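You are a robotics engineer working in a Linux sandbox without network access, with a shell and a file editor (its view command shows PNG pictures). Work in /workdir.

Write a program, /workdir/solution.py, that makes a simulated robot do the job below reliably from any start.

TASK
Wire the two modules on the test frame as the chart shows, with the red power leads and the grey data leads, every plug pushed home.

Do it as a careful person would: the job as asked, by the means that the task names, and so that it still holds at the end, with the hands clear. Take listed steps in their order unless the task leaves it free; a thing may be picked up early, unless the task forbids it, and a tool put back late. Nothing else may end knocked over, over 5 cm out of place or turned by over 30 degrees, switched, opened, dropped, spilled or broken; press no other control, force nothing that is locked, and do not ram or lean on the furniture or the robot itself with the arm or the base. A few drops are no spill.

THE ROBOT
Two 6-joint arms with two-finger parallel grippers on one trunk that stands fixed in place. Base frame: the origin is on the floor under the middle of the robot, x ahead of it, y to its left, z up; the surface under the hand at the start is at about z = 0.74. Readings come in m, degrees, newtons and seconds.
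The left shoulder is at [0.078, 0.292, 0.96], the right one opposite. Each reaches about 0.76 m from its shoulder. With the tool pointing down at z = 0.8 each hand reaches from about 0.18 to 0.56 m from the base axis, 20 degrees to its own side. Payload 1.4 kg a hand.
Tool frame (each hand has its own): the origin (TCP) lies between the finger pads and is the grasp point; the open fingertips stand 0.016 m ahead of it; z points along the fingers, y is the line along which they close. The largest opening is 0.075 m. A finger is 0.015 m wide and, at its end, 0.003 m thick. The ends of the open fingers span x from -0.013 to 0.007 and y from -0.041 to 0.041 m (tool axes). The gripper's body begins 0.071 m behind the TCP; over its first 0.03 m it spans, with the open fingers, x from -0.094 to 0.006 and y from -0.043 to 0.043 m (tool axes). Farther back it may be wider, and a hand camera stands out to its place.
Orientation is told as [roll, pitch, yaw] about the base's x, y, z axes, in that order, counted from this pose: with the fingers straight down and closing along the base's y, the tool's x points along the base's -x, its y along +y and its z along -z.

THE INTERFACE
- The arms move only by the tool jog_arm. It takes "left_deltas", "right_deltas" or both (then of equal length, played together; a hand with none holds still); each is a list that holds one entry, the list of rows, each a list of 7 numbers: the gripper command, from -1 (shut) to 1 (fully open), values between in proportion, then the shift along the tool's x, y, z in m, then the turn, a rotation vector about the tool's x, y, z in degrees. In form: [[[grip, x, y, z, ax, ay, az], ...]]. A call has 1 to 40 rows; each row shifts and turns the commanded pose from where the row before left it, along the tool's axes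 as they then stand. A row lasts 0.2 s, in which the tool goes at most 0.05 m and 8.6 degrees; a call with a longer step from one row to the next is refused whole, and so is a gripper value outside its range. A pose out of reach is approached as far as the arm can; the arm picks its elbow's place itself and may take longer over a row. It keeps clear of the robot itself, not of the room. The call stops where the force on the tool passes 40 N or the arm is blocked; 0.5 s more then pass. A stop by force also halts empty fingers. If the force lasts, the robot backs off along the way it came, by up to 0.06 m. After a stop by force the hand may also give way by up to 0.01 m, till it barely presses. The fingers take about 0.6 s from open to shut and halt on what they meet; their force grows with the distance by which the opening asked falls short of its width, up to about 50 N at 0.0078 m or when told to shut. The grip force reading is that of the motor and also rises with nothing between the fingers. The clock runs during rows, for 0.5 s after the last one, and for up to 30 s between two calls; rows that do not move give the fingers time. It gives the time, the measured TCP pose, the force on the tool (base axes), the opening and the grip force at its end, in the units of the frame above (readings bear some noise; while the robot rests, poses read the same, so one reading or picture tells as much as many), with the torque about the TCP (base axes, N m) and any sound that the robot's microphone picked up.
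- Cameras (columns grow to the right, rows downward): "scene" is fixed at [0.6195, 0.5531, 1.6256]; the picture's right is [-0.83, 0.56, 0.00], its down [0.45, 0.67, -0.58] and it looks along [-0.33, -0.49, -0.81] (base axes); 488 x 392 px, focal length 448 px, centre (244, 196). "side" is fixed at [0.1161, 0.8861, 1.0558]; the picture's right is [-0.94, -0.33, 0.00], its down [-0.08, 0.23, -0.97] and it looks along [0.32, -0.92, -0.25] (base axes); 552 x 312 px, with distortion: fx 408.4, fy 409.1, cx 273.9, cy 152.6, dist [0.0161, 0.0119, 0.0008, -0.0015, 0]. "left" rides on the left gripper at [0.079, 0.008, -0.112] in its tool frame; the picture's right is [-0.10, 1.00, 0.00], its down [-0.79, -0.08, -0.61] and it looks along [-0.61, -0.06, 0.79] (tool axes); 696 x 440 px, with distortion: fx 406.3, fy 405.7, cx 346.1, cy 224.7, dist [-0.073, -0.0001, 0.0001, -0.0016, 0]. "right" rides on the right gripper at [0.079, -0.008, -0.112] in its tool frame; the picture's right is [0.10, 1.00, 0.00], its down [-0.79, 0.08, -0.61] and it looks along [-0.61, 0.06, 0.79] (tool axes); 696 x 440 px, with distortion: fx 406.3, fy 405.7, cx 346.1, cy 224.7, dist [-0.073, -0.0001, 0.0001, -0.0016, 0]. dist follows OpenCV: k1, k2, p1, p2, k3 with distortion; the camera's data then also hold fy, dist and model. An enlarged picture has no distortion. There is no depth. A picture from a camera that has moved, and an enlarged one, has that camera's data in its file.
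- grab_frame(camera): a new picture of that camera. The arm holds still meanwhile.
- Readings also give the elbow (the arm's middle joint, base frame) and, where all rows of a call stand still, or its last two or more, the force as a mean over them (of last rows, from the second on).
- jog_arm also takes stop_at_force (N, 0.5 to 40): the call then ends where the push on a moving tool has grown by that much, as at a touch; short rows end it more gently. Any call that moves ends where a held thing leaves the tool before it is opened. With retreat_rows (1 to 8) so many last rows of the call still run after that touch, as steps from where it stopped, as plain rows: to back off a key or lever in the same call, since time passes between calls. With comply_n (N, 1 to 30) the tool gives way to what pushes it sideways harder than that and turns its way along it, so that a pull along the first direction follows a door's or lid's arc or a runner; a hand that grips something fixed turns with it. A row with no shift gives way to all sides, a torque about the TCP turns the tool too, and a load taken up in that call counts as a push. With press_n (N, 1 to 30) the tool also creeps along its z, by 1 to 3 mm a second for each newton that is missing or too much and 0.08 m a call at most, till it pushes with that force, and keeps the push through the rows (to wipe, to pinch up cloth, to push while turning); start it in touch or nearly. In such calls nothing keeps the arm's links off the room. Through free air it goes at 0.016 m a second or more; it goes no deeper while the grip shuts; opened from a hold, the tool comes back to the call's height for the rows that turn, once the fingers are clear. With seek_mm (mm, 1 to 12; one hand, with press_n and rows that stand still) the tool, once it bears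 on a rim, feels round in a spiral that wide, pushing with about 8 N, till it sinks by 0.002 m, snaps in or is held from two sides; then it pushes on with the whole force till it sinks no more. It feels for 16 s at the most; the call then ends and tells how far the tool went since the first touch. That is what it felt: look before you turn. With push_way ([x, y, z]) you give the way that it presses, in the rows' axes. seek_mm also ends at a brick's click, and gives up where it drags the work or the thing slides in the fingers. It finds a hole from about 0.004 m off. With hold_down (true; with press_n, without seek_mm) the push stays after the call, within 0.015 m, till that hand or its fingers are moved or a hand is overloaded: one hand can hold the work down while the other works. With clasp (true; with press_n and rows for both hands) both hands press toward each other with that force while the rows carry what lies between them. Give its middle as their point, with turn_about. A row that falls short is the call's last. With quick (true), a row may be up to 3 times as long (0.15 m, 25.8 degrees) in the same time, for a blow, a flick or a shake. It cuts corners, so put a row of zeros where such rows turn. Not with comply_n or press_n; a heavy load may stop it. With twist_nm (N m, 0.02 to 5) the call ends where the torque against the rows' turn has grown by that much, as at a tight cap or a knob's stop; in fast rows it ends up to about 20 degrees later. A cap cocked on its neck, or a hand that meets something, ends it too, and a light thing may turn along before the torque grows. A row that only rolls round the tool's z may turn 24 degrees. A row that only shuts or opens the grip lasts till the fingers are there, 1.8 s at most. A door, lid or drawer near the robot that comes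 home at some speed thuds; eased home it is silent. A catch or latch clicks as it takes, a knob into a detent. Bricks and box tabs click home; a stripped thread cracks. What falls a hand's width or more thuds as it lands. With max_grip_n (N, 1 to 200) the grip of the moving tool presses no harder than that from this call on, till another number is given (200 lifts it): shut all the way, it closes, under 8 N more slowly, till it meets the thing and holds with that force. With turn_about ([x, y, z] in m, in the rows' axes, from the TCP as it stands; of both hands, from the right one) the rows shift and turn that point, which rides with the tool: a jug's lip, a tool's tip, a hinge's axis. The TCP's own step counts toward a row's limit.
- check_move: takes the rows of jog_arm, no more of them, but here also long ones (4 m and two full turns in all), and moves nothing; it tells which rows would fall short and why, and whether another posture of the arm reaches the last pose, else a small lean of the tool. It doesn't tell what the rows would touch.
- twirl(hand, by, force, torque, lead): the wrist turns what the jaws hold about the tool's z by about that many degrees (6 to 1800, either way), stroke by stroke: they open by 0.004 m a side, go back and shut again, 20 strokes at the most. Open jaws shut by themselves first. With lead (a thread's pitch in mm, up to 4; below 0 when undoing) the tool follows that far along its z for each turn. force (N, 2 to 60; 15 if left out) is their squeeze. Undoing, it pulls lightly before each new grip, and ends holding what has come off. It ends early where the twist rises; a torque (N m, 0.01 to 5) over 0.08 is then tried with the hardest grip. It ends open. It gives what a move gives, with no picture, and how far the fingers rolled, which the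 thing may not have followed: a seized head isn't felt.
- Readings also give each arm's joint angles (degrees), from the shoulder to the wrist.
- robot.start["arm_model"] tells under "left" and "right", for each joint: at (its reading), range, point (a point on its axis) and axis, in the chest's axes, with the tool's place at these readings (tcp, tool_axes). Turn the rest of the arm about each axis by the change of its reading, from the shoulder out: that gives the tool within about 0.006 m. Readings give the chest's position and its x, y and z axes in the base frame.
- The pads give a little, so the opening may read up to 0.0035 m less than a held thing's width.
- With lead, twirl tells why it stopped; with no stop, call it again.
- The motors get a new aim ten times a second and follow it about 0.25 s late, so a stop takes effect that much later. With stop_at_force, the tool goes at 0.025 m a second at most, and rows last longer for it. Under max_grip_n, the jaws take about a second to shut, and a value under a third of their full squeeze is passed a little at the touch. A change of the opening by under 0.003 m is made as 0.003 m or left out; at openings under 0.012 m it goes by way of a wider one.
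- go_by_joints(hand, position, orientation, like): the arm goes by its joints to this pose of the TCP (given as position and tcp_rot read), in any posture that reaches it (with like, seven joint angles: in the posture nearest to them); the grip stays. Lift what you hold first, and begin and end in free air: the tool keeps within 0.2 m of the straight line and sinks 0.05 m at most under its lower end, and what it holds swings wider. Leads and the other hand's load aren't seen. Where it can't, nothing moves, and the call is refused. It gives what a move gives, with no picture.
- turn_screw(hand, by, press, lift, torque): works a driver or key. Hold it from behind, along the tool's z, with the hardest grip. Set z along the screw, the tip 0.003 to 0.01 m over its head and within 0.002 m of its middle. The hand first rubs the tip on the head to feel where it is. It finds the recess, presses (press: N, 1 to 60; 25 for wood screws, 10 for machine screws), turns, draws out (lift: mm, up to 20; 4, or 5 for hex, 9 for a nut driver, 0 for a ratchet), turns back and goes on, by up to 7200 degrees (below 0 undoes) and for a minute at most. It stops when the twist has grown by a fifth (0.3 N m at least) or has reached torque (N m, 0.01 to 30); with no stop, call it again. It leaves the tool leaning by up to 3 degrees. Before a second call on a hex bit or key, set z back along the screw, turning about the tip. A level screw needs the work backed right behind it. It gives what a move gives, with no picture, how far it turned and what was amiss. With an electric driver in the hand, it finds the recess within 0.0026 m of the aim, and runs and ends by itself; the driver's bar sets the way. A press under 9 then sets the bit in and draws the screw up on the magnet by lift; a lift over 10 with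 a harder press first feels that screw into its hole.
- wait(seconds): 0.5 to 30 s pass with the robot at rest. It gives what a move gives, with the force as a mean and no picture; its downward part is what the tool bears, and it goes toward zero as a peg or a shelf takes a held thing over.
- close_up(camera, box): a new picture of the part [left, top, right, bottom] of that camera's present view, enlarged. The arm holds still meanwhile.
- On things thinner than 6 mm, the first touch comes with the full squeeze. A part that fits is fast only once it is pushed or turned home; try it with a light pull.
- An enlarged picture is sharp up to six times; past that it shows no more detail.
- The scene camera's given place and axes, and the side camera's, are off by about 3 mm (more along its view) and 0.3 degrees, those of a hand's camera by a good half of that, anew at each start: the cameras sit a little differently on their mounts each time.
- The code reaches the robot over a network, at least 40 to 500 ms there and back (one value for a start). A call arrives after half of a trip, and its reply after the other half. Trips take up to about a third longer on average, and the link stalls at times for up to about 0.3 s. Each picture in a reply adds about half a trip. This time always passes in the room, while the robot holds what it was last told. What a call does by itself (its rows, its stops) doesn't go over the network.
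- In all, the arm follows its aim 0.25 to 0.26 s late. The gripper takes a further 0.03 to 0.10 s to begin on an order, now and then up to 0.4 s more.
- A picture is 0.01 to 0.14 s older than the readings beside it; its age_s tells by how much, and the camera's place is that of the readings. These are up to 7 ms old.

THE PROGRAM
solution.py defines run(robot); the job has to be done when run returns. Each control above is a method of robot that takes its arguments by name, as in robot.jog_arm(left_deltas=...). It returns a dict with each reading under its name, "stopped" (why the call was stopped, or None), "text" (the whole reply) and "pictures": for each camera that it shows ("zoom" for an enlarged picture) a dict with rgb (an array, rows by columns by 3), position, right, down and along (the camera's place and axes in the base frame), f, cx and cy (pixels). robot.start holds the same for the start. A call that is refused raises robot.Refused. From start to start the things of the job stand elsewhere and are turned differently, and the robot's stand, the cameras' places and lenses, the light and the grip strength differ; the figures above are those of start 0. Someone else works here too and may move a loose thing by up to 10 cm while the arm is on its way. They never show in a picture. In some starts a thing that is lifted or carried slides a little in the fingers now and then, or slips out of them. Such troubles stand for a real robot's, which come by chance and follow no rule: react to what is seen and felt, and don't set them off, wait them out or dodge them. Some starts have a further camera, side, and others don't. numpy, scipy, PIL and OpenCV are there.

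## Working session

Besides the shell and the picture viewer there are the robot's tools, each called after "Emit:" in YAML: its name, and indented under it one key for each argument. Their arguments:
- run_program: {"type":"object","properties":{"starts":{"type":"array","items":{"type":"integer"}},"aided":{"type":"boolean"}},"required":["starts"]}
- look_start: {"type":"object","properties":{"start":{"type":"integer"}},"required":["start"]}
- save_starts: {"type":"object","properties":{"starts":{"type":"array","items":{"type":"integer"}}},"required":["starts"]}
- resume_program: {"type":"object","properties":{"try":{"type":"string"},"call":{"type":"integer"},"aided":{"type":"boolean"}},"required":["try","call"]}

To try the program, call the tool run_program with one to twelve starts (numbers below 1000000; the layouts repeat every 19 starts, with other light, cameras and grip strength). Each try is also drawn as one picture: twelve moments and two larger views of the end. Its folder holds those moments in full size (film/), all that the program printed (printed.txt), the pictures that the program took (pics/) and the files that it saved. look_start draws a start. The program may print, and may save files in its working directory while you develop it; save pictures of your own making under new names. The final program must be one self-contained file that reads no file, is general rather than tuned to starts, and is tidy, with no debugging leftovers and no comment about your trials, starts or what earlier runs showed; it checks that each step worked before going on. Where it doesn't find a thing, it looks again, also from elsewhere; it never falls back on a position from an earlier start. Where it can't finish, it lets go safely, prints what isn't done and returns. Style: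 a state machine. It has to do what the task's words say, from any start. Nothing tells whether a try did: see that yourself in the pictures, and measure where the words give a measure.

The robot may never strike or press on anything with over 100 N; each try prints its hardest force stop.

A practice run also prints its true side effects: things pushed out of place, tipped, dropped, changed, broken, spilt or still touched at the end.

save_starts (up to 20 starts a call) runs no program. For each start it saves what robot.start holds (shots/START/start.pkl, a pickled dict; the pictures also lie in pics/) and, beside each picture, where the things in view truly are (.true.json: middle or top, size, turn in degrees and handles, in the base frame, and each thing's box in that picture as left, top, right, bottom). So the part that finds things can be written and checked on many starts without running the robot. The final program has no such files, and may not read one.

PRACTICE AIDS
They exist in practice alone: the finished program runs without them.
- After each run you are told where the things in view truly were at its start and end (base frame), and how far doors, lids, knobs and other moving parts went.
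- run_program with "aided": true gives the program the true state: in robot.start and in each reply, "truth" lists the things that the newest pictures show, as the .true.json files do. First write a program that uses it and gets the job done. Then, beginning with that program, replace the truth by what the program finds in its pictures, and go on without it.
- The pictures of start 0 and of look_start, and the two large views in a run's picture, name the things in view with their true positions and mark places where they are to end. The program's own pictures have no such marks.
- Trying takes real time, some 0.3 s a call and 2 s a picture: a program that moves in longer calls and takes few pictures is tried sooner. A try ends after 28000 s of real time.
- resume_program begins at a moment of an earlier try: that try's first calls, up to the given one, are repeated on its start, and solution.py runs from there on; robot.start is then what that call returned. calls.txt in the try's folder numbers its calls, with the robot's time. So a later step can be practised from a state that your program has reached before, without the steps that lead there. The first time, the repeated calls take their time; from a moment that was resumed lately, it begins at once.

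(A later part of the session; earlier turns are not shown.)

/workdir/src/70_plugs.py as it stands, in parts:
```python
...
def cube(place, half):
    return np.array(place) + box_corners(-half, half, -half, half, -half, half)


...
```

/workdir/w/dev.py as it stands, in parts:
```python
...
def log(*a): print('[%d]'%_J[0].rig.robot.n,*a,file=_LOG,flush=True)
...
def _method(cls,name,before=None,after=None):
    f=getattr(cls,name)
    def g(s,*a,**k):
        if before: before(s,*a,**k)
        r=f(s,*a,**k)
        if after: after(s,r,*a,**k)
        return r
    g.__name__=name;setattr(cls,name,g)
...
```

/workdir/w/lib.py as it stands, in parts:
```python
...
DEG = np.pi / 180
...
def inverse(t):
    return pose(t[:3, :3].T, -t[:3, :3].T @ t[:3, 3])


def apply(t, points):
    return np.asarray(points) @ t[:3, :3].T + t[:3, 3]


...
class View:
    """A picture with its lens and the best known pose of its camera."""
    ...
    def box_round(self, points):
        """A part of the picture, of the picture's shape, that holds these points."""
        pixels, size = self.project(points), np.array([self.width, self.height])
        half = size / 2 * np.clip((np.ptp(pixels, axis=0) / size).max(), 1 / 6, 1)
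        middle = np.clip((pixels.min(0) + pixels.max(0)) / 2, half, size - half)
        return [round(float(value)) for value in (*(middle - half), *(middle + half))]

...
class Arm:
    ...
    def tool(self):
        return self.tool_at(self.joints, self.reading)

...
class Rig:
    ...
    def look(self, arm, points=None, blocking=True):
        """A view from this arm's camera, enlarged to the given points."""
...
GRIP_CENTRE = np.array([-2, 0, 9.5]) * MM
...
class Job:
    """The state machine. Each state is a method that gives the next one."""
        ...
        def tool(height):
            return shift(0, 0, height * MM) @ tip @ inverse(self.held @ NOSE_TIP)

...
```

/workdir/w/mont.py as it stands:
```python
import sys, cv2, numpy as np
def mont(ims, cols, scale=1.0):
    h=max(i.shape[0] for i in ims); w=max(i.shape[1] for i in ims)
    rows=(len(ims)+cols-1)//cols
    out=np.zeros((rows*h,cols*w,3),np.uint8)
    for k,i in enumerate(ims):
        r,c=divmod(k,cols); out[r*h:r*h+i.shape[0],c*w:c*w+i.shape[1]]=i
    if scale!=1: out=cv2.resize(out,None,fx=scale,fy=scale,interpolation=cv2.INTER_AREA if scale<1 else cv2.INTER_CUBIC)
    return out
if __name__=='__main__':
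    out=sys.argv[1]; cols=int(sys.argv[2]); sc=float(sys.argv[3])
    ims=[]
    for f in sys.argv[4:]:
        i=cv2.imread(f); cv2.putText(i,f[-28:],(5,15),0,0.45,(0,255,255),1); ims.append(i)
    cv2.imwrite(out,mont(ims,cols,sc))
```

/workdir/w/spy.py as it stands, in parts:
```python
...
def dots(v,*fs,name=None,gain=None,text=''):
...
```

```bash
cd /workdir && cat src/70_plugs.py src/80_find.py
```

```text
# ---------------------------------------------------------------- plugs: their poses, and how to take them

def cube(place, half):
    return np.array(place) + box_corners(-half, half, -half, half, -half, half)


def lying(place, heading, tilt=0.0, roll=0.0):
    """Pose of a plug whose nose has this heading and dips by the tilt."""
    return pose(turn(Z * heading) @ turn(Y * tilt) @ np.c_[Z, -Y, X] @ turn(Z * roll), place)


def attitude(plug):
    """Heading, tilt and roll of a plug's pose."""
    return np.arctan2(plug[1, 2], plug[0, 2]), -np.arcsin(plug[2, 2]), np.arctan2(-plug[2, 1], plug[2, 0])


def wrapped(angle):
    return (angle + np.pi) % (2 * np.pi) - np.pi


def lean_of(held):
    """The angle from a held plug's nose to the fingers; it is the hand's lean when the plug stands upright."""
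    return np.arctan2(held[0, 2], held[2, 2])


def fit_plug(view, shape, candidates, reach, covariance, expected=None, count=4):
    """The best fit of a plug that is within reach (mm) of one of the candidate poses; None if none shows."""
    millimetre = view.focal[0] * MM / view.depth(candidates[0][:3, 3])
    blur = max(1.2, min(0.8, 0.06 * reach + 0.1) * millimetre)
    starts = [where for _, where in best_slide(view, shape.outline, candidates, reach * millimetre, blur, count)]
    reaches = np.maximum(np.array([2.2, 1.5, 1.0, 0.7, 0.5]) * millimetre, 2.5)
    fits = [Fit(view, shape.outline, start, covariance, reaches, expected) for start in starts]
    return max(fits, key=lambda fit: fit.support * fit.amount ** 0.3, default=None)


def fit_lying(view, shape, place, headings):
    """A plug that lies near this place, rolled and tilted in any way."""
    candidates = [lying(place, heading, tilt * DEG, roll * DEG)
                  for heading in headings for tilt in (0, 16) for roll in np.arange(0, 180, 22.5)]
    fit = fit_plug(view, shape, candidates, 12, spread(15, 8), count=6)
    if fit is None or not fit.amount:
        return None
    height = apply(fit.pose, shape.corners)[:, 2].min() - TABLE_Z
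    sight = unit(fit.pose[:3, 3] - view.eye)
    rested = pose(place=sight * -(height + 0.4 * MM) / sight[2]) @ fit.pose
    return fit_plug(view, shape, [rested], 1.5, spread(8, 2), rested) if height < 6 * MM else fit


def fit_held(view, shape, tool, held, angles, reach):
    """A plug between the fingers, turned by one of the angles from where it is thought to be held."""
    centred = pose(turn(Y * lean_of(held)), held[:3, 3] * (1, 0, 1))
    sight = unit(centred[:3, 3] - apply(inverse(tool), view.eye)) * (1, 0, 1)
    depths = (-0.6 * reach * MM, 0, 0.6 * reach * MM) if reach > 3 else (0,)
    candidates = [tool @ pose(place=sight * depth) @ centred @ pose(turn(Y * angle * DEG))
                  for angle in angles for depth in depths]
    covariance = np.diag(np.r_[1.5 * DEG, max(angles) * DEG, 1.5 * DEG, reach * MM, 1 * MM, reach * MM] ** 2)
    return fit_plug(view, shape, candidates, reach + 1, covariance, tool @ centred)


class Terrain:
    """What the hand has to keep clear of: blocks that stand on the table, each in axes of its own."""

    ROOM = [(-300, 900, -900, -482, 900), (225, 900, -330, 330, 30), (255, 900, -330, 330, 100),
            (300, 900, -330, 330, 270), (-200, 900, 470, 900, 45)]

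    def __init__(self, frame, seated=(), loose=()):
        self.blocks = [(frame, block) for block in (*BOXES.values(), PLATE, PANELS, *self.ROOM)]
        for kind, (x, y, z) in map(SOCKETS.get, seated):
            self.blocks.append((frame, (x - 6.5, x + 6.5, y - BODY[kind][1], y + BODY[kind][1], z + 24)))
            self.blocks.append((frame, (x - 4, x + 4, y - 4, y + 4, z + 38)))
        for place, heading in loose:
            self.blocks.append((pose(turn(Z * heading), (*place[:2], TABLE_Z)), (-14, 20, -10, 10, 13)))

    def clearance(self, points):
        least = (points[:, 2].min() - TABLE_Z) / MM
        for where, (x0, x1, y0, y1, top) in self.blocks:
            x, y, z = apply(inverse(where), points).T / MM
            least = min(least, np.maximum.reduce([x0 - x, x - x1, y0 - y, y - y1, z - top]).min())
        return least * MM

    def room_for(self, tool, opening):
        return self.clearance(apply(tool, hand_points(round(opening, 3))))

    def raised(self, tool, opening, clearance):
        """The tool's pose, raised till the hand has this clearance (by 0.1 m at most)."""
        for height in np.arange(0, 0.1, 0.005):
            if self.room_for(shift(0, 0, height) @ tool, opening) >= clearance:
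                break
        return shift(0, 0, height) @ tool


class Grasp:
    """A way to take a lying plug: across which faces, and with how much of a lean toward its nose."""

    PLAY = 12 * MM

    def __init__(self, plug, kind, quarter, lean, depth):
        self.shape = SHAPES[kind, quarter % 2 == 1]
        self.quarter, self.lean, self.depth = quarter, lean, depth
        self.opening = self.shape.width + self.PLAY
        self.plug = plug @ pose(turn(Z * quarter * np.pi / 2))
        heading, tilt, self.roll = attitude(self.plug)
        self.followed = np.clip(self.roll, -28 * DEG, 28 * DEG)
        axes = turn(Y * (lean - 90) * DEG)
        tips = np.array([(5, 0, 16), (-6, 0, 16), (-16.8, 0, 5)]) @ axes.T
        self.held = inverse(pose(axes, np.array([-depth - tips[:, 0].min(), 0, 2.5 - tips[:2, 2].mean()]) * MM))
        self.tool = lying(plug[:3, 3], heading, tilt, self.followed) @ inverse(self.held)


def plan_grasp(arm, terrain, plug, kind):
    """The best grasp that is clear and within reach, or None."""
    best, best_score = None, -np.inf
    for quarter in range(4):
        roll = abs(attitude(plug @ pose(turn(Z * quarter * np.pi / 2)))[2]) / DEG
        if roll > 60:
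            continue
        for lean, depth in itertools.product(range(50, -16, -5), (4, 2.5, 1, -0.5)):
            score = min(lean, 30) + 0.1 * lean + 6 * depth - 1.5 * roll - 15 * (quarter % 2)
            grasp = Grasp(plug, kind, quarter, lean, depth)
            heel = apply(grasp.tool, [(-0.093, side * 0.055, -0.053) for side in (-1, 1)])
            if (score > best_score and heel[:, 2].min() > TABLE_Z + 8 * MM
                    and terrain.room_for(grasp.tool, grasp.opening) > 2 * MM and arm.aim(grasp.tool)[2] > 3 * DEG):
                best, best_score = grasp, score
    return best


def viewpoint(arm, terrain, place, yaw):
    """A pose of the open hand from which its camera sees this place well, or None."""
    for turned, pitch in itertools.product((yaw, yaw / 2, 0), (0, -15, 15, 25, -30)):
        tool = pose(tool_axes(0, pitch, turned / DEG), place) @ shift(0.014, 0, -0.065)
        tool = terrain.raised(tool, 0.075, 12 * MM)
        eye = apply(tool, arm.mount[:3, 3])
        if (not hidden_by_box(eye, cube(place, 20), PLATFORM[0], PLATFORM[-1]).any()
                and terrain.room_for(tool, 0.075) > 10 * MM and arm.aim(tool)[2] > 3 * DEG):
            return tool
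    return None


def seat(frame, socket, yaw):
    """Pose of a plug that is home in the socket, for a hand of this yaw (degrees)."""
    return frame @ pose(tool_axes(0, 0, yaw), (np.array(SOCKETS[socket][1]) + (0, 0, 12)) * MM)


def upright_grip(lean):
    """Pose in the hand of a plug that is held for pushing in."""
    axes = turn(Y * lean)
    return pose(axes, np.array([-1, 0, 16]) * MM - axes[:, 2] * 4 * MM)


def least_lean(arm, where):
    """The least lean at which the arm reaches a seat and the space over it."""
    for lean in np.arange(6, 60, 2) * DEG:
        if all(arm.aim(shift(0, 0, up) @ where @ inverse(upright_grip(lean)))[2] > 6 * DEG for up in (0, 0.035)):
            return lean
    return np.pi / 2


# ---------------------------------------------------------------- finding loose plugs

def unlike_a_pair(one, other):
    """How far (mm) two plugs, each a place and a heading, are from lying side by side like those of one lead."""
    turned = wrapped(one[1] - other[1])
    along, across, _ = turn(-Z * (other[1] + turned / 2)) @ (one[0] - other[0]) / MM
    return np.linalg.norm([along, abs(across) - 42, 0.3 * turned / DEG])


def mate_of(plug, others):
    """Which of three plugs is this one's mate, if both leads lie as they were put down."""
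    return int(np.argmin([unlike_a_pair(plug, others[k]) + unlike_a_pair(others[k - 1], others[k - 2])
                          for k in range(3)]))


def pick_plug(plugs, frame, spare_lead):
    """Which plug to take: the mate of the one that is home, or else the one nearest to the frame's middle."""
    if len(plugs) == 3:
        def misfit(pair):
            moved = min(sum(np.linalg.norm(now[0] - then[0]) for now, then in zip(pair, order))
                        for order in (spare_lead, spare_lead[::-1]))
            return unlike_a_pair(*pair) + min(0.5 * moved / MM, 15)
        return int(np.argmin([misfit((plugs[k - 1], plugs[k - 2])) for k in range(3)]))
    return int(np.argmin([abs(apply(inverse(frame), place)[1]) for place, _ in plugs]))
```

```bash
cd /workdir && cat src/90_job.py; cat w/dev.py w/b w/build.sh w/x1.py w/spy.py
```

```text
# ---------------------------------------------------------------- the job

# The chart's leads in the order of work, each with a free socket in which a plug can wait for the other hand.
WIRING = [("green OUT", "blue IN", "X"), ("C", "green 5 V", "B"), ("blue 5 V", "A", "B"), ("Y", "green IN", "X")]
OWN_HAND = {"power": "left", "data": "right"}
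GRIP_CENTRE = np.array([-2, 0, 9.5]) * MM
NOSE_TIP = shift(0, 0, 20 * MM)
CALIBRATION_POSES = [((0, 0, 0), (-0.05, 0.04, 0.22)), ((0, 20, 0), (-0.04, 0.1, 0.12)),
                     ((0, -45, 0), (-0.02, 0.08, 0.12)), ((0, -45, 0), (0, -0.06, 0.12)),
                     ((0, 10, -40), (-0.02, 0.1, 0.16)), ((0, 0, 30), (-0.02, -0.05, 0.15))]


class Setback(Exception):
    """A step didn't work."""


class Job:
    """The state machine. Each state is a method that gives the next one."""

    def __init__(self, robot):
        self.rig = Rig(robot)
        self.frame = self.arm = self.shape = self.held = None
        self.leads = list(WIRING)
        self.seated, self.used, self.loose, self.spare_lead = [], [], [], []
        self.setbacks = 0

    def run(self):
        state = self.calibrate
        while state:
            try:
                state = state()
            except Setback as setback:
                print("Setback:", setback)
                state = self.recover

    # ---- helpers

    @property
    def kind(self):
        return SOCKETS[self.leads[0][0]][0]

    @property
    def terrain(self):
        return Terrain(self.frame, self.seated, self.loose)

    def check(self, stopped):
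        if stopped:
            raise Setback(stopped)

    def travel(self, goal, clearance, stride=0.03):
        """Takes the hand to a pose, passing over everything by the clearance."""
        arm, terrain = self.arm, self.terrain
        points = hand_points(round(arm.opening, 3))[::3]
        if self.held is not None:
            points = np.vstack([points, apply(self.held, self.shape.corners)])
        start = arm.tool
        lowest = max(start[2, 3], goal[2, 3])
        for level in lowest + np.arange(0, max(TABLE_Z + 0.26 - lowest, 0.001), 0.012):
            ends = [shift(0, 0, level - end[2, 3]) @ end for end in (start, goal)]
            if all(terrain.clearance(apply(between(*ends, part), points) - Z * clearance) > 2 * MM
                   for part in np.linspace(0, 1, 11)):
                break
        self.check(self.rig.sweep(arm, *ends, goal, stride=stride))

    def park(self, arm):
        self.arm = arm
        place = (0.22, self.frame[1, 3] * 0.5 + 0.33 * SIDE[arm.hand], 1.02)
        self.travel(pose(tool_axes(0, 0, 0), place), 0.12, 0.04)

    def take_over(self, arm):
        """Makes this the working arm, with the other one out of its way."""
        if self.arm is not arm:
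            self.park(self.arm)
            self.arm = arm

    def sight_frame(self):
        """Refits the arm's errors with a look at the test frame; tells whether it was seen well."""
        view = self.rig.look(self.arm)
        fit = fit_frame(view, self.frame, self.arm.doubt(self.frame))
        seen = fit is not None and fit.support > 0.4 and fit.amount > 20
        if seen:
            self.arm.learn(view, fit, self.frame)
        return seen

    def sight_held(self, angles, reach):
        """Refits the held plug's pose in the hand; gives the view, or None if the plug wasn't seen well."""
        arm = self.arm
        view = self.rig.look(arm, cube(apply(arm.tool @ self.held, Z * 4 * MM), 26))
        fit = fit_held(view, self.shape, arm.tool, self.held, angles, reach)
        if fit is None or fit.support < 0.5:
            return None
        self.held = inverse(arm.tool) @ fit.pose
        return view

    def sight_miss(self):
        """The step from where the nose's tip is at home to where it is; None if it can't be seen."""
        view = self.sight_held((-3, 0, 3), 2)
        if view is None:
            return None
        plug = self.arm.tool @ self.held
        for hull in self.shape.hulls:
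            view.block(apply(plug, hull), 4)
        fit = fit_frame(view, self.frame, self.arm.doubt(self.frame))
        frame = fit.pose if fit is not None and fit.support > 0.4 else self.frame
        return step_between(seat(frame, self.socket, self.yaw) @ NOSE_TIP, plug @ NOSE_TIP)

    def best_seat(self, arm, socket, edgewise):
        """The least lean at which the arm reaches the socket, and the hand's yaw for it."""
        yaws = (-90 * SIDE[arm.hand], 90 * SIDE[arm.hand]) if edgewise else (0,)
        return min(((least_lean(arm, seat(self.frame, socket, yaw)), yaw) for yaw in yaws), key=lambda way: way[0])

    def loosen(self, force):
        self.rig.jog(self.arm, [STILL] * 5, max_grip_n=force)

    # ---- states

    def calibrate(self):
        """Finds the test frame, and learns how each arm's readings differ from the truth."""
        rig = self.rig
        self.frame = find_frame(View(rig.robot.start["pictures"]["scene"]))
        for arm in rig.arms.values():
            self.park(arm)
        view = View(rig.picture("scene"))
        rough = find_frame(view)
        view = View(rig.picture("scene", view.box_round(apply(rough, box_corners(-70, 140, -180, 180, 0, 40)))))
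        doubt = np.diag(np.r_[0.3 * DEG, 0.3 * DEG, 2 * DEG, 8 * MM, 8 * MM, 2 * MM] ** 2)
        self.frame = levelled(fit_frame(view, rough, doubt).pose)
        for arm in rig.arms.values():
            self.take_over(arm)
            view = rig.look(arm, apply(arm.tool, box_corners(-20, 10, -62, 62, -20, 20)), blocking=False)
            arm.mount = inverse(fit_fingers(view, arm).pose) @ arm.camera
            arm.grip, side = -1.0, SIDE[arm.hand]
            for (roll, pitch, yaw), (x, y, z) in CALIBRATION_POSES:
                self.travel(self.frame @ pose(tool_axes(roll, pitch, yaw * side), (x, y * side, z)), 0.02, 0.04)
                self.sight_frame()
        return self.choose

    def choose(self):
        """Decides what to do next for the lead in work."""
        if not self.leads:
            return self.finish
        self.missing = [socket for socket in self.leads[0][:2] if socket not in self.used]
        if not self.missing:
            self.leads, self.used = self.leads[1:], []
            return self.choose
        return self.unplug if len(self.used) == 2 else self.survey

    def survey(self):
        """Finds the loose plugs of the lead's kind, and picks the one to take."""
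        self.take_over(self.rig.arms[OWN_HAND[self.kind]])
        count = 2 * sum(SOCKETS[lead[0]][0] == self.kind for lead in self.leads) - len(self.used)
        plugs = self.find_plugs(count)
        if len(plugs) < count:
            raise Setback(f"found only {len(plugs)} of {count} loose {self.kind} plugs")
        self.place, self.heading = plugs.pop(pick_plug(plugs, self.frame, self.spare_lead))
        self.loose = plugs
        if count == 4:
            self.spare_lead = [plug for k, plug in enumerate(plugs) if k != mate_of((self.place, self.heading), plugs)]
        return self.inspect

    def inspect(self):
        """Takes a close look at the plug and plans the grasp."""
        arm, terrain, shape = self.arm, self.terrain, SHAPES[self.kind, False]
        tool = viewpoint(arm, terrain, self.place, np.clip(wrapped(self.heading - np.pi), -60 * DEG, 60 * DEG))
        if tool is None:
            raise Setback("no view of the plug")
        arm.grip = 1.0
        self.travel(tool, 0.05)
        view = self.rig.look(arm, cube(self.place, 30))
        fit = fit_lying(view, shape, self.place, self.heading + np.arange(-24, 25, 12) * DEG)
        if fit is None or fit.support < 0.6:
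            raise Setback("the plug isn't where it was seen")
        self.plug = fit.pose
        self.grasp = plan_grasp(arm, terrain, self.plug, self.kind)
        if self.grasp is None:
            raise Setback("no clear grasp of the plug")
        return self.take

    def take(self):
        """Looks again from just above, closes the fingers on the plug and lifts it."""
        rig, arm, grasp = self.rig, self.arm, self.grasp
        arm.grip = float(grasp.opening / 0.0375 - 1)
        self.travel(shift(0, 0, 0.022) @ grasp.tool, 0.005, 0.02)
        view = rig.look(arm, cube(self.plug[:3, 3], 26))
        tries = [self.plug @ pose(turn(X * angle * DEG)) for angle in (-4, 0, 4)]
        level = pose(self.plug[:3, :3].T)
        covariance = adjoint(level) @ np.diag(np.r_[3 * DEG, 3 * DEG, 5 * DEG, 5 * MM, 5 * MM, 0.5 * MM] ** 2) @ adjoint(level).T
        fit = fit_plug(view, SHAPES[self.kind, False], tries, 6, covariance, self.plug)
        if fit is None or fit.support < 0.55:
            raise Setback("the plug isn't where it was seen")
        grasp = plan_grasp(arm, self.terrain, fit.pose, self.kind)
        if grasp is None or grasp.shape is not self.grasp.shape:
            grasp = Grasp(fit.pose, self.kind, self.grasp.quarter, self.grasp.lean, self.grasp.depth)
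        self.grasp = grasp
        self.check(rig.move(arm, shift(0, 0, 0.016) @ grasp.tool, shift(0, 0, 0.003) @ grasp.tool, stride=0.006))
        rig.move(arm, grasp.tool, stride=0.003, stop_at_force=10)
        rig.set_opening(arm, 0, max_grip_n=200)
        self.shape, self.held = grasp.shape, inverse(arm.tool) @ grasp.plug
        self.check(rig.move(arm, shift(0, 0, 0.025) @ arm.tool))
        if abs(arm.opening + 1 * MM - self.shape.width) > 2.5 * MM:
            raise Setback("the plug isn't held by its faces")
        self.sight_held(range(-15, 16, 5), 5)
        return self.assign

    def assign(self):
        """Picks the socket for the plug in the hand."""
        first, _, spare = self.leads[0]
        far_in = not self.used and abs(SOCKETS[first][1][1]) < 60
        for self.socket in ([] if far_in else self.missing) + [spare]:
            self.least_lean, self.yaw = self.best_seat(self.arm, self.socket, self.shape.edgewise)
            if self.least_lean <= 22 * DEG:
                break
        return self.pivot

    def pivot(self):
        """Turns the loosely held plug in the fingers, by its nose against the side of a box."""
        rig, arm, terrain = self.rig, self.arm, self.terrain
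        lean, wanted = lean_of(self.held), max(self.least_lean + 6 * DEG, 14 * DEG)
        way = np.sign(lean - wanted)
        across, _, along = apply(inverse(self.held), GRIP_CENTRE)
        length, half = 20 * MM - along, self.shape.nose[0] * MM - way * across
        first = min(abs(lean - wanted), 40 * DEG)

        def station(wall, swing, pitch, away, depth):
            offset = (way * (away + length * np.sin(swing) + half * np.cos(swing)), 0,
                      length * np.cos(swing) - half * np.sin(swing) - depth)
            return self.frame @ pose(tool_axes(0, pitch / DEG, 0), wall * MM + offset) @ shift(*-GRIP_CENTRE)

        def stations(wall):
            return [station(wall, first, way * first - lean, 3 * MM, 7 * MM)] + [
                station(wall, first * max(0, 1 - k / 4), way * first - lean + (lean - way * first - wanted)
                        * np.clip((k - 3) / 3, 0, 1), 0, max(7 - k, 4) * MM) for k in range(1, 9)]

        walls = [np.array([x1 if way > 0 else x0, y, top]) for x0, x1, y0, y1, top in
                 map(BOXES.get, ("supply", "sender") if way > 0 else ("blue", "green"))
                 for y in np.arange(y0 + 14, y1 - 12, 8)]
        here = apply(inverse(self.frame), arm.tool[:3, 3]) / MM
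        for wall in sorted(walls, key=lambda wall: abs(wall[1] - here[1])):
            path = stations(wall)
            if all(terrain.room_for(tool, self.shape.width) > 3 * MM and arm.aim(tool)[2] > 3 * DEG
                   for tool in path[::4]):
                break
        else:
            raise Setback("no free wall to turn the plug against")
        self.travel(shift(0, 0, 0.022) @ path[0], 0.012, 0.02)
        self.sight_frame()
        self.check(rig.move(arm, shift(0, 0, 0.004) @ path[0], stride=0.006))
        self.check(rig.move(arm, path[0]))
        self.loosen(1)
        arm.command = arm.reading
        for tool in path[1:]:
            self.check(rig.move(arm, tool, stride=0.003, swing=3 * DEG))
        self.loosen(200)
        self.check(rig.follow(arm, [arm.command, arm.reading], 0.01, 5 * DEG))
        self.held = upright_grip(wanted)
        self.check(rig.move(arm, shift(way * 0.004, 0, 0.002) @ arm.tool, shift(way * 0.004, 0, 0.03) @ arm.tool))
        return self.present

    def present(self):
        """Brings the plug over its socket, and checks how it stands in the fingers."""
        where = seat(self.frame, self.socket, self.yaw)
        self.travel(shift(0, 0, 0.025) @ where @ inverse(self.held), 0.012, 0.02)
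        self.sight_frame()
        if not self.sight_held(range(-30, 31, 5), 6):
            raise Setback("the plug in the hand can't be made out")
        if not self.least_lean - 3 * DEG <= lean_of(self.held) <= max(self.least_lean + 12 * DEG, 30 * DEG):
            return self.pivot
        return self.insert

    def insert(self):
        """Sets the nose into the hole by sight and pushes the plug home."""
        rig, arm = self.rig, self.arm
        tip = seat(self.frame, self.socket, self.yaw) @ NOSE_TIP

        def tool(height):
            return shift(0, 0, height * MM) @ tip @ inverse(self.held @ NOSE_TIP)

        self.check(rig.move(arm, tool(14)))
        self.sight_miss()
        for _ in range(10):
            self.check(rig.move(arm, tool(12), stride=0.005))
            self.check(rig.move(arm, tool(7), stride=0.002))
            miss = self.sight_miss()
            if miss is None:
                raise Setback("the plug in the hand can't be made out")
            if np.abs(miss[3:5]).max() < 1.1 * MM:
                rig.heard, down = "", (arm.tool[:3, :3].T @ -Z).tolist()
                rig.jog(arm, [STILL] * 8, press_n=28, push_way=down)
                rig.jog(arm, [STILL] * 4, press_n=1, push_way=down)
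                if "snap" in rig.heard:
                    return self.release
                miss = self.sight_miss()
            if miss is not None:
                tip = tip @ from_step(-0.6 * miss * (1, 1, 1, 1, 1, 0))
            self.check(rig.move(arm, shift(0, 0, 0.004) @ arm.tool, stride=0.005))
        raise Setback("the plug doesn't go in")

    def release(self):
        """Lets go of the seated plug and draws back from it."""
        rig, arm = self.rig, self.arm
        self.seated.append(self.socket)
        self.used.append(self.socket)
        rig.set_opening(arm, self.shape.width + 16 * MM)
        self.held = None
        back = unit(arm.tool[:3, 0] * (1, 1, 0))
        self.check(rig.move(arm, pose(place=0.01 * (back + Z)) @ arm.tool, pose(place=0.035 * (back + Z)) @ arm.tool))
        print(f"A {self.kind} plug is home in {self.socket}.")
        return self.choose

    def unplug(self):
        """Takes the waiting plug from the free socket, with the hand that best reaches its own socket."""
        rig, spare, self.socket, self.yaw = self.rig, self.leads[0][2], self.missing[0], 0
        leans = {hand: max(self.best_seat(arm, socket, False)[0] for socket in (spare, self.socket))
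                 for hand, arm in rig.arms.items()}
        arm = rig.arms[min(leans, key=leans.get)]
        self.take_over(arm)
        self.least_lean, self.shape = leans[arm.hand], SHAPES[self.kind, False]
        held, where = upright_grip(max(self.least_lean + 3 * DEG, 10 * DEG)), seat(self.frame, spare, 0)
        tool = where @ inverse(held)
        arm.grip = float((self.shape.width + 16 * MM) / 0.0375 - 1)
        self.travel(shift(-0.03, 0, 0.012) @ tool, 0.06)
        self.sight_frame()
        self.check(rig.move(arm, shift(0, 0, 0.002) @ tool, stride=0.006))
        self.check(rig.move(arm, tool))
        rig.set_opening(arm, 0, max_grip_n=200)
        if abs(arm.opening + 1 * MM - self.shape.width) > 2.5 * MM:
            raise Setback("the plug isn't held by its faces")
        self.held, rig.heard = inverse(arm.tool) @ where, ""
        rig.move(arm, shift(0, 0, 0.03) @ arm.tool, stride=0.003)
        if "pop" not in rig.heard:
            raise Setback("the plug doesn't come out")
        self.seated.remove(spare)
        self.used.remove(spare)
        return self.present

    def recover(self):
        return None

    def finish(self):
        self.park(self.arm)
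        print("All leads are plugged in.")


def run(robot):
    Job(robot).run()

# ---- development wrappers
import time as _t, sys as _sys
_LOG=open('log.txt','w');_J=[None]
def log(*a): print('[%d]'%_J[0].rig.robot.n,*a,file=_LOG,flush=True)
def _wrap(name,after):
    f=globals()[name]
    def g(*a,**k):
        t=_t.process_time();r=f(*a,**k);after(r,_t.process_time()-t,*a,**k);return r
    globals()[name]=g
def _a_frame(f,t,v,F,d):
    if f is None: log('  frame none');dots(v,name='frame');return
    log('  frame',_N[0],sv(step_between(F,f.pose)),'%.2f %d'%(f.support,f.amount));dots(v,f,name='frame',text='%.2f'%f.support)
def _a_plug(f,t,v,shape,C,*a,**k):
    if f is None: log('  plug none');dots(v,name='plug');return
    log('  plug',_N[0],f.pose[:3,3]*1e3,np.array(attitude(f.pose))/DEG,'%.2f %d %.1fs'%(f.support,f.amount,t));dots(v,f,name='plug',text='%.2f'%f.support)
def _a_held(f,t,v,shape,tool,*a):
    if f is not None: H=inverse(tool)@f.pose;log('  held lean %.1f'%(lean_of(H)/DEG),H[:3,3]*1e3,'open %.1f'%(_J[0].arm.opening*1e3))
def _a_grasp(g,t,*a): log('  grasp',g and (g.quarter,g.lean,g.depth,round(g.roll/DEG)),'%.1fs'%t)
_wrap('fit_frame',_a_frame);_wrap('fit_plug',_a_plug);_wrap('fit_held',_a_held);_wrap('plan_grasp',_a_grasp)
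def _method(cls,name,before=None,after=None):
    f=getattr(cls,name)
    def g(s,*a,**k):
        if before: before(s,*a,**k)
        r=f(s,*a,**k)
        if after: after(s,r,*a,**k)
        return r
    g.__name__=name;setattr(cls,name,g)
STATES='choose survey inspect take assign pivot present insert release unplug recover finish'.split()
def _enter(name):
    def f(s):
        log(name,s.arm and s.arm.hand,getattr(s,'socket',''))
        if name in('choose','pivot','present','insert','inspect','survey'):
            d={k:v for k,v in s.__dict__.items() if k!='rig'};_pk.dump((name,_plain(d),_plain(s.rig.arms),_N[0]),open('state%d.pkl'%s.rig.robot.n,'wb'))
    return f
def _plain(o):
    if isinstance(o,Arm): return('Arm',o.hand,o.__dict__)
    if isinstance(o,Shape): return('Shape',o.kind,o.edgewise)
    if isinstance(o,Grasp): return None
    if isinstance(o,dict): return{k:_plain(v) for k,v in o.items()}
    return o
for _n in STATES: _method(Job,_n,_enter(_n))
_method(Job,'sight_miss',after=lambda s,r:log('  miss',None if r is None else sv(r),s.arm.force))
def _a_jog(s,r,arm,steps,**k):
    if r or k or np.abs(arm.force).max()>8: log('  jog',{a:b for a,b in k.items() if a!='push_way'},arm.force,'%.1f'%(arm.opening*1e3),s.heard,(r or '')[:110])
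_method(Rig,'jog',after=_a_jog)
def _b_release(s): pass
def _snapshot(s,r=None):
    v=View(s.rig.robot.start['pictures']['scene']);v=View(s.rig.picture('scene',v.box_round(apply(s.frame,box_corners(-120,220,-330,330,0,100)))));dots(v,name='scene')
def truth_plugs(s,count):
    arm=s.arm;found={}
    for p in((.22,.30,1.0),(.34,.30,1.0),(.22,.15,1.0)):
        arm.grip=-1.;s.travel(pose(tool_axes(0,8,0),(p[0],s.frame[1,3]*.5+p[1]*SIDE[arm.hand],p[2])),.1,.04)
        rep=s.rig.robot.grab_frame(camera=arm.hand);dots(View(rep['pictures'][arm.hand]),name='over')
        for t in rep['truth']:
            if t['name']==s.kind+' plug':
                c=np.array(t['centre']);h=(t['yaw']-90)*DEG
                if all(np.linalg.norm(c-seat(s.frame,k,0)[:3,3])>.015 for k in s.seated):
                    if all(np.linalg.norm(c-o[0])>.012 for o in found.values()): found[tuple(c)]=(c,h);log('  truth',c,t['yaw'],t['tilt'])
        if len(found)>=count: break
    _snapshot(s)
    return list(found.values())
if not hasattr(Job,'find_plugs'): Job.find_plugs=truth_plugs
RESUME=None
def run(robot):
    if RESUME is None: j=_J[0]=Job(Spy(robot));j.run()
    else:
        name,d,arms,n=_pk.load(open('/workdir/runs/%s/state%d.pkl'%RESUME,'rb'));j=_J[0]=Job.__new__(Job);r=j.rig=Rig.__new__(Rig);r.robot=Spy(robot);r.robot.n=RESUME[1];r.heard='';r.arms={}
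        r.robot.start=_pk.load(open('/workdir/shots/0/start.pkl','rb'))
        for h in HANDS: a=r.arms[h]=Arm.__new__(Arm);a.__dict__=arms[h][2]
        for k,v in d.items(): setattr(j,k,r.arms[v[1]] if isinstance(v,tuple) and v[:1]==('Arm',) else SHAPES[v[1:]] if isinstance(v,tuple) and v[:1]==('Shape',) else v)
        j.calibrate=getattr(j,name);j.run()
    _snapshot(j)
#!/bin/bash
# b [run call] : builds the development version, resumed from a saved state if given
cd /workdir; w/build.sh w/spy.py w/dev.py $EXTRA
if [ -n "$1" ]; then echo "RESUME=('$1',$2)" >> solution.py; fi
#!/bin/bash
# build.sh [experiment.py] : concatenates the sources (plus an experiment) into solution.py
cd /workdir; cat src/[0-9]*.py > w/lib.py; cat w/lib.py $@ > solution.py; python3 -m pyflakes solution.py 2>/dev/null; python3 -c "import ast;ast.parse(open('/workdir/solution.py').read())"

def _obs(s,r,arm,*tools,**k):
    if k.get('stride')==.003:
        j=_J[0];c=apply(inverse(j.frame)@arm.tool,GRIP_CENTRE)*1e3;w=apply(inverse(j.frame)@tools[-1],GRIP_CENTRE)*1e3
        log('  at',c,'want',w,arm.force,'pitch %.1f'%(np.arcsin(-arm.tool[0,2])/DEG))
        v=View(s.robot.start['pictures']['side']);dots(View(s.picture('side',v.box_round(cube(arm.tool[:3,3],20)))),name='side')
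_method(Rig,'move',after=_obs)
Job.present=lambda s:None

import pickle as _pk
np.set_printoptions(precision=1,suppress=True,linewidth=200)
class Spy:
    def __init__(s,robot):
        s.r=robot;s.start=robot.start;s.Refused=robot.Refused;s.f=open('spy.pkl','wb');_pk.dump(s.start,s.f);s.n=0
    def __getattr__(s,name):
        def call(**k):
            s.n+=1
            try: rep=getattr(s.r,name)(**k)
            except s.Refused as e:
                _pk.dump((name,k,str(e)),s.f);s.f.flush();raise
            _pk.dump((name,k,rep),s.f);s.f.flush();return rep
        return call
_N=[0]
def dots(v,*fs,name=None,gain=None,text=''):
    gain=gain or min(3,150/max(20,np.percentile(v.rgb,70)))
    im=np.clip(v.rgb[:,:,::-1]*gain*(1-.25*v.blocked[...,None]),0,255).astype(np.uint8).copy()
    for f in fs:
      if f is not None and f.amount:
        for p,a in zip(v.project(apply(f.pose,f.points[:,:3])),f.agrees): cv2.circle(im,tuple(map(int,np.clip((p-.5)*8,-9e4,9e4))),9,(0,255,0) if a else (0,0,255),-1,cv2.LINE_AA,3)
    cv2.putText(im,f'{_N[0]} {name} {text}',(5,430),0,.6,(0,255,255),2)
    if name: cv2.imwrite(f'v{_N[0]:03d}_{name}.jpg',im);_N[0]+=1
    return im
def sv(step): return step*np.r_[[1/DEG]*3,[1e3]*3]
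```

```bash
cd /workdir && sed -i "s/if k!='rig'}/if k not in('rig','calibrate')}/" w/dev.py && cat runs/023_start0/log.txt | tail -30 && ls runs/023_start0 && EXTRA=w/x1.py w/b 023_start0 44
```

```text
[30]   frame 11 [-0.1  0.1 -0.1  2.1 -1.4  0. ] 0.99 131
[32]   frame 12 [ 0.2  0.   0.1 -0.7  0.9  0. ] 0.97 183
[32] choose right 
[32] survey right 
[34]   truth [ 0.4 -0.2  0.7] -99.0 90
[34]   truth [ 0.4 -0.2  0.7] -99.0 90
[34]   truth [ 0.2 -0.2  0.7] -64.0 90
[34]   truth [ 0.3 -0.2  0.7] -64.0 90
[35] inspect right 
[37]   plug 15 [ 246.4 -153.9  744.5] [-153.5    2.     0.1] 0.89 109 0.3s
[37]   plug 16 [ 246.4 -153.9  744.6] [-153.5    1.9    0.2] 0.88 108 0.1s
[37]   grasp (0, 20, 2.5, 0) 0.0s
[37] take right 
[39]   plug 17 [ 246.3 -154.8  744.7] [-153.8    2.2   -0.3] 0.96 112 0.3s
[39]   grasp (0, 20, 2.5, 0) 0.1s
[41]   jog {'stop_at_force': 10} [ 0.1 -0.2  1.3] 37.8  
[42]   jog {'max_grip_n': 200} [ 1.1  0.5 -0.3] 25.2  
[44]   plug 18 [ 246.3 -153.9  770.4] [-153.4   -3.5   -0.5] 0.92 77 0.3s
[44]   held lean 75.7 [-3.4  0.  12.4] open 25.2
[44] assign right 
[44] pivot right green OUT
[46]   frame 19 [-0.1 -0.1  0.   0.3 -0.2 -0.1] 0.86 131
[49]   jog {'max_grip_n': 1} [-0.9  0.   0.5] 25.8  
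[58]   jog {'max_grip_n': 200} [-0.6  0.   0.1] 25.0  
[60] present right green OUT
[62]   frame 20 [-0.2 -0.2 -0.2  1.7 -1.2 -0.4] 0.95 89
[63]   plug 21 [462.4 -93.2 822.4] [   3.4   67.8 -177.7] 0.65 36 0.2s
[63]   held lean -7.9 [ 3.6 -1.1  3.4] open 25.0
[63] pivot right green OUT
[63] recover right green OUT
calls.txt
film
film.png
log.txt
pics
printed.txt
solution.py
spy.pkl
state32.pkl
state35.pkl
state44.pkl
state60.pkl
state63.pkl
v000_frame.jpg
v001_frame.jpg
v002_frame.jpg
v003_frame.jpg
v004_frame.jpg
v005_frame.jpg
v006_frame.jpg
v007_frame.jpg
v008_frame.jpg
v009_frame.jpg
v010_frame.jpg
v011_frame.jpg
v012_frame.jpg
v013_over.jpg
v014_scene.jpg
v015_plug.jpg
v016_plug.jpg
v017_plug.jpg
v018_plug.jpg
v019_frame.jpg
v020_frame.jpg
v021_plug.jpg
v022_scene.jpg
```

Emit:
resume_program:
  try: "023_start0"
  call: 44
  aided: true

```text
start 0: the program ran to its end; ended at 101 s after 25 calls; force stops 0; side effects: tw grey1 a is still touched; tw grey1 is still touched; picture: runs/025_start0/film.png
truly, at the start (base frame, m): red power lead middle [0.411, 0.375, 0.743]; power plug middle [0.296, 0.388, 0.746], turned -86.0 degrees; power plug middle [0.299, 0.346, 0.746], turned -86.0 degrees; red power lead middle [0.39, 0.228, 0.743]; power plug middle [0.293, 0.249, 0.746], turned -116.0 degrees; power plug middle [0.274, 0.212, 0.746], turned -116.0 degrees; grey data lead middle [0.495, -0.204, 0.743]; data plug middle [0.387, -0.182, 0.746], turned -99.0 degrees; data plug middle [0.381, -0.223, 0.746], turned -99.0 degrees; grey data lead middle [0.336, -0.208, 0.744]; data plug middle [0.247, -0.153, 0.746], turned -64.0 degrees; data plug middle [0.266, -0.19, 0.746], turned -64.0 degrees; wiring chart middle [0.71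, -0.032, 0.873], turned -102.0 degrees
truly, at the end (base frame, m): red power lead middle [0.411, 0.375, 0.743]; power plug middle [0.296, 0.388, 0.746], turned -86.0 degrees; power plug middle [0.299, 0.346, 0.746], turned -86.0 degrees; red power lead middle [0.39, 0.228, 0.743]; power plug middle [0.293, 0.249, 0.746], turned -116.0 degrees; power plug middle [0.274, 0.212, 0.746], turned -116.0 degrees; grey data lead middle [0.495, -0.203, 0.743]; data plug middle [0.387, -0.182, 0.746], turned -99.0 degrees; data plug middle [0.384, -0.216, 0.746], turned -104.0 degrees; grey data lead middle [0.383, -0.178, 0.778]; data plug middle [0.404, -0.099, 0.815], turned -90.0 degrees; data plug middle [0.265, -0.186, 0.746], turned -45.0 degrees; wiring chart middle [0.71, -0.032, 0.873], turned -102.0 degrees; relay middle [0.355, 0.545, 0.752], turned -89.0 degrees; fuse middle [0.275, 0.595, 0.752], turned -87.0 degrees; fuse middle [0.275, 0.65, 0.752], turned -91.0 degrees
```

```bash
cd /workdir && cat runs/025_start0/log.txt && ls runs/025_start0 && python3 w/mont.py w/a.png 3 0.8 runs/025_start0/v*side.jpg
```

```text
[44] pivot right green OUT
[46]   frame 0 [-0.1 -0.1  0.   0.4  0.   0.2] 0.86 131
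[49]   jog {'max_grip_n': 1} [ 3.2  1.8 -1.9] 25.8  
[50]   at [  33.5 -137.5   44.2] want [  31.6 -138.5   44.9] [ 1.9  0.3 -1.6] pitch -36.1
[52]   at [  32.1 -138.    49.2] want [  28.5 -138.5   47.3] [ 3.4  2.2 -1.1] pitch -36.5
[54]   at [  27.5 -137.7   50.9] want [  25.2 -138.5   49.1] [ 3.   0.7 -1.1] pitch -36.5
[56]   at [  25.1 -137.4   51.3] want [  21.9 -138.5   49.4] [ 0.7 -1.5  0. ] pitch -29.6
[58]   at [  26.3 -137.7   48.5] want [  21.9 -138.5   49.4] [ 0.4 -1.9  0.7] pitch -21.9
[60]   at [  25.6 -137.9   48.2] want [  21.9 -138.5   49.4] [ 0.4 -1.7  0.8] pitch -15.0
[62]   at [  24.1 -138.1   48.7] want [  21.9 -138.5   49.4] [5.2 1.1 0.1] pitch -14.3
[64]   at [  22.2 -138.5   49. ] want [  21.9 -138.5   49.4] [5.9 2.1 0.1] pitch -13.9
[66]   jog {'max_grip_n': 200} [ 7.   0.7 -1.8] 25.0  
calls.txt
film
film.png
log.txt
pics
printed.txt
solution.py
spy.pkl
state44.pkl
v000_frame.jpg
v001_side.jpg
v002_side.jpg
v003_side.jpg
v004_side.jpg
v005_side.jpg
v006_side.jpg
v007_side.jpg
v008_side.jpg
v009_scene.jpg
```

View /workdir/w/a.png

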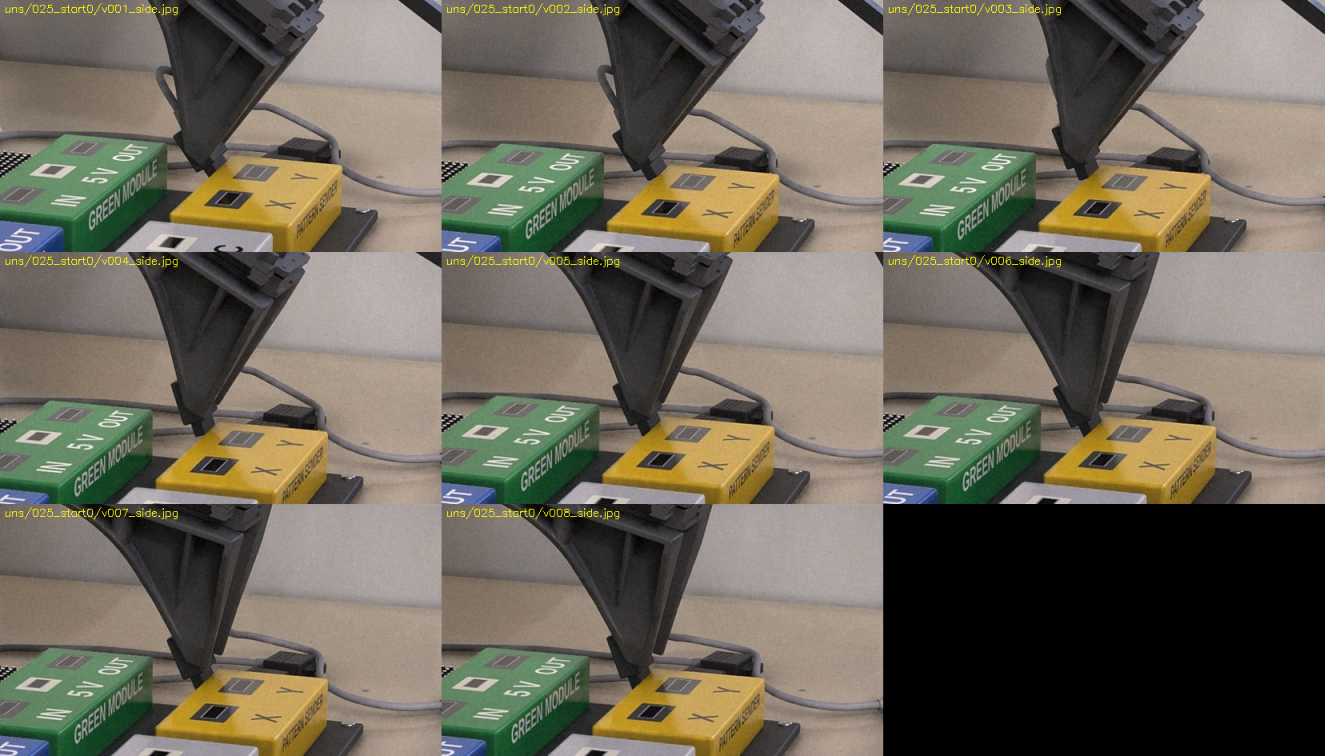

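```bash
cd /workdir && python3 -c "
import cv2,numpy as np
ims=[cv2.imread(f'runs/025_start0/v{k:03d}_side.jpg') for k in range(1,9)]
print(ims[0].shape)
ims=[cv2.resize(np.clip(i[110:270,170:330]*1.6,0,255).astype(np.uint8),None,fx=2.3,fy=2.3,interpolation=cv2.INTER_CUBIC) for i in ims]
cv2.imwrite('w/a.png',np.vstack([np.hstack(ims[:4]),np.hstack(ims[4:])]))"
```

```text
(315, 552, 3)
```

View /workdir/w/a.png

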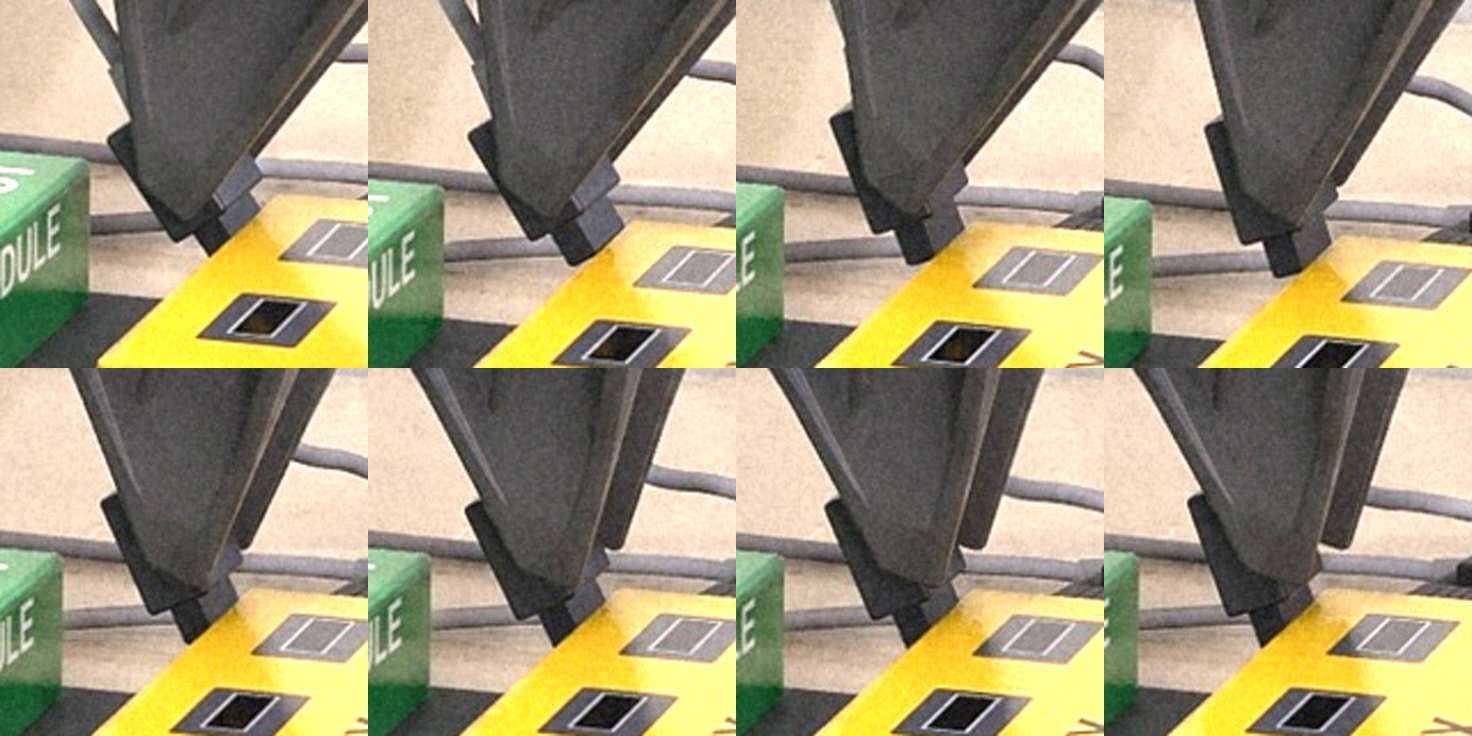

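```bash
cd /workdir && sed -i 's/0, 2.5 - tips\[:2, 2\].mean()\]/0, -3.5 - tips[:2, 2].mean()]/' src/70_plugs.py && cat > w/x1.py <<'E'

def _obs(s,r,arm,*tools,**k):
    if k.get('stride')==.003 and 'swing' in k:
        j=_J[0];c=apply(inverse(j.frame)@arm.tool,GRIP_CENTRE)*1e3;w=apply(inverse(j.frame)@tools[-1],GRIP_CENTRE)*1e3
        v=View(s.robot.start['pictures']['side']);rep=s.robot.close_up(camera='side',box=v.box_round(cube(arm.tool[:3,3],20)));dots(View(rep['pictures']['zoom']),name='side')
        t=[t for t in rep['truth'] if t['name']==j.kind+' plug' and np.linalg.norm(np.array(t['centre'])-arm.tool[:3,3])<.03]
        log('  at',c,'want',w,arm.force,'pitch %.1f'%(np.arcsin(-arm.tool[0,2])/DEG),[(apply(inverse(arm.tool),x['centre'])*1e3,x['tilt']) for x in t])
        if 0: dots(s.look(arm,cube(apply(arm.tool,Z*.015),26)),name='hand')
_method(Rig,'move',after=_obs)
Job.insert=lambda s:None
E
EXTRA=w/x1.py w/b 023_start0 35
```

```text
(no output)
```

Emit:
resume_program:
  try: "023_start0"
  call: 35
  aided: true

```text
start 0: the program ran to its end; ended at 130 s after 64 calls; force stops 0; side effects: tw grey1 a is still touched; tw grey1 is still touched; picture: runs/026_start0/film.png
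truly, at the start (base frame, m): red power lead middle [0.411, 0.375, 0.743]; power plug middle [0.296, 0.388, 0.746], turned -86.0 degrees; power plug middle [0.299, 0.346, 0.746], turned -86.0 degrees; red power lead middle [0.39, 0.228, 0.743]; power plug middle [0.293, 0.249, 0.746], turned -116.0 degrees; power plug middle [0.274, 0.212, 0.746], turned -116.0 degrees; grey data lead middle [0.495, -0.204, 0.743]; data plug middle [0.387, -0.182, 0.746], turned -99.0 degrees; data plug middle [0.381, -0.223, 0.746], turned -99.0 degrees; grey data lead middle [0.336, -0.208, 0.744]; data plug middle [0.247, -0.153, 0.746], turned -64.0 degrees; data plug middle [0.266, -0.19, 0.746], turned -64.0 degrees; wiring chart middle [0.71, -0.032, 0.873], turned -102.0 degrees
truly, at the end (base frame, m): red power lead middle [0.411, 0.375, 0.743]; power plug middle [0.296, 0.388, 0.746], turned -86.0 degrees; power plug middle [0.299, 0.346, 0.746], turned -86.0 degrees; red power lead middle [0.39, 0.228, 0.743]; power plug middle [0.293, 0.249, 0.746], turned -116.0 degrees; power plug middle [0.274, 0.212, 0.746], turned -116.0 degrees; grey data lead middle [0.495, -0.204, 0.743]; data plug middle [0.387, -0.182, 0.746], turned -99.0 degrees; data plug middle [0.381, -0.223, 0.746], turned -99.0 degrees; grey data lead middle [0.462, -0.166, 0.776]; data plug middle [0.481, -0.09, 0.81], turned -90.0 degrees; data plug middle [0.346, -0.168, 0.746], turned -48.0 degrees; wiring chart middle [0.71, -0.032, 0.873], turned -102.0 degrees; hub board middle [0.435, 0.625, 0.75], turned -87.0 degrees
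```

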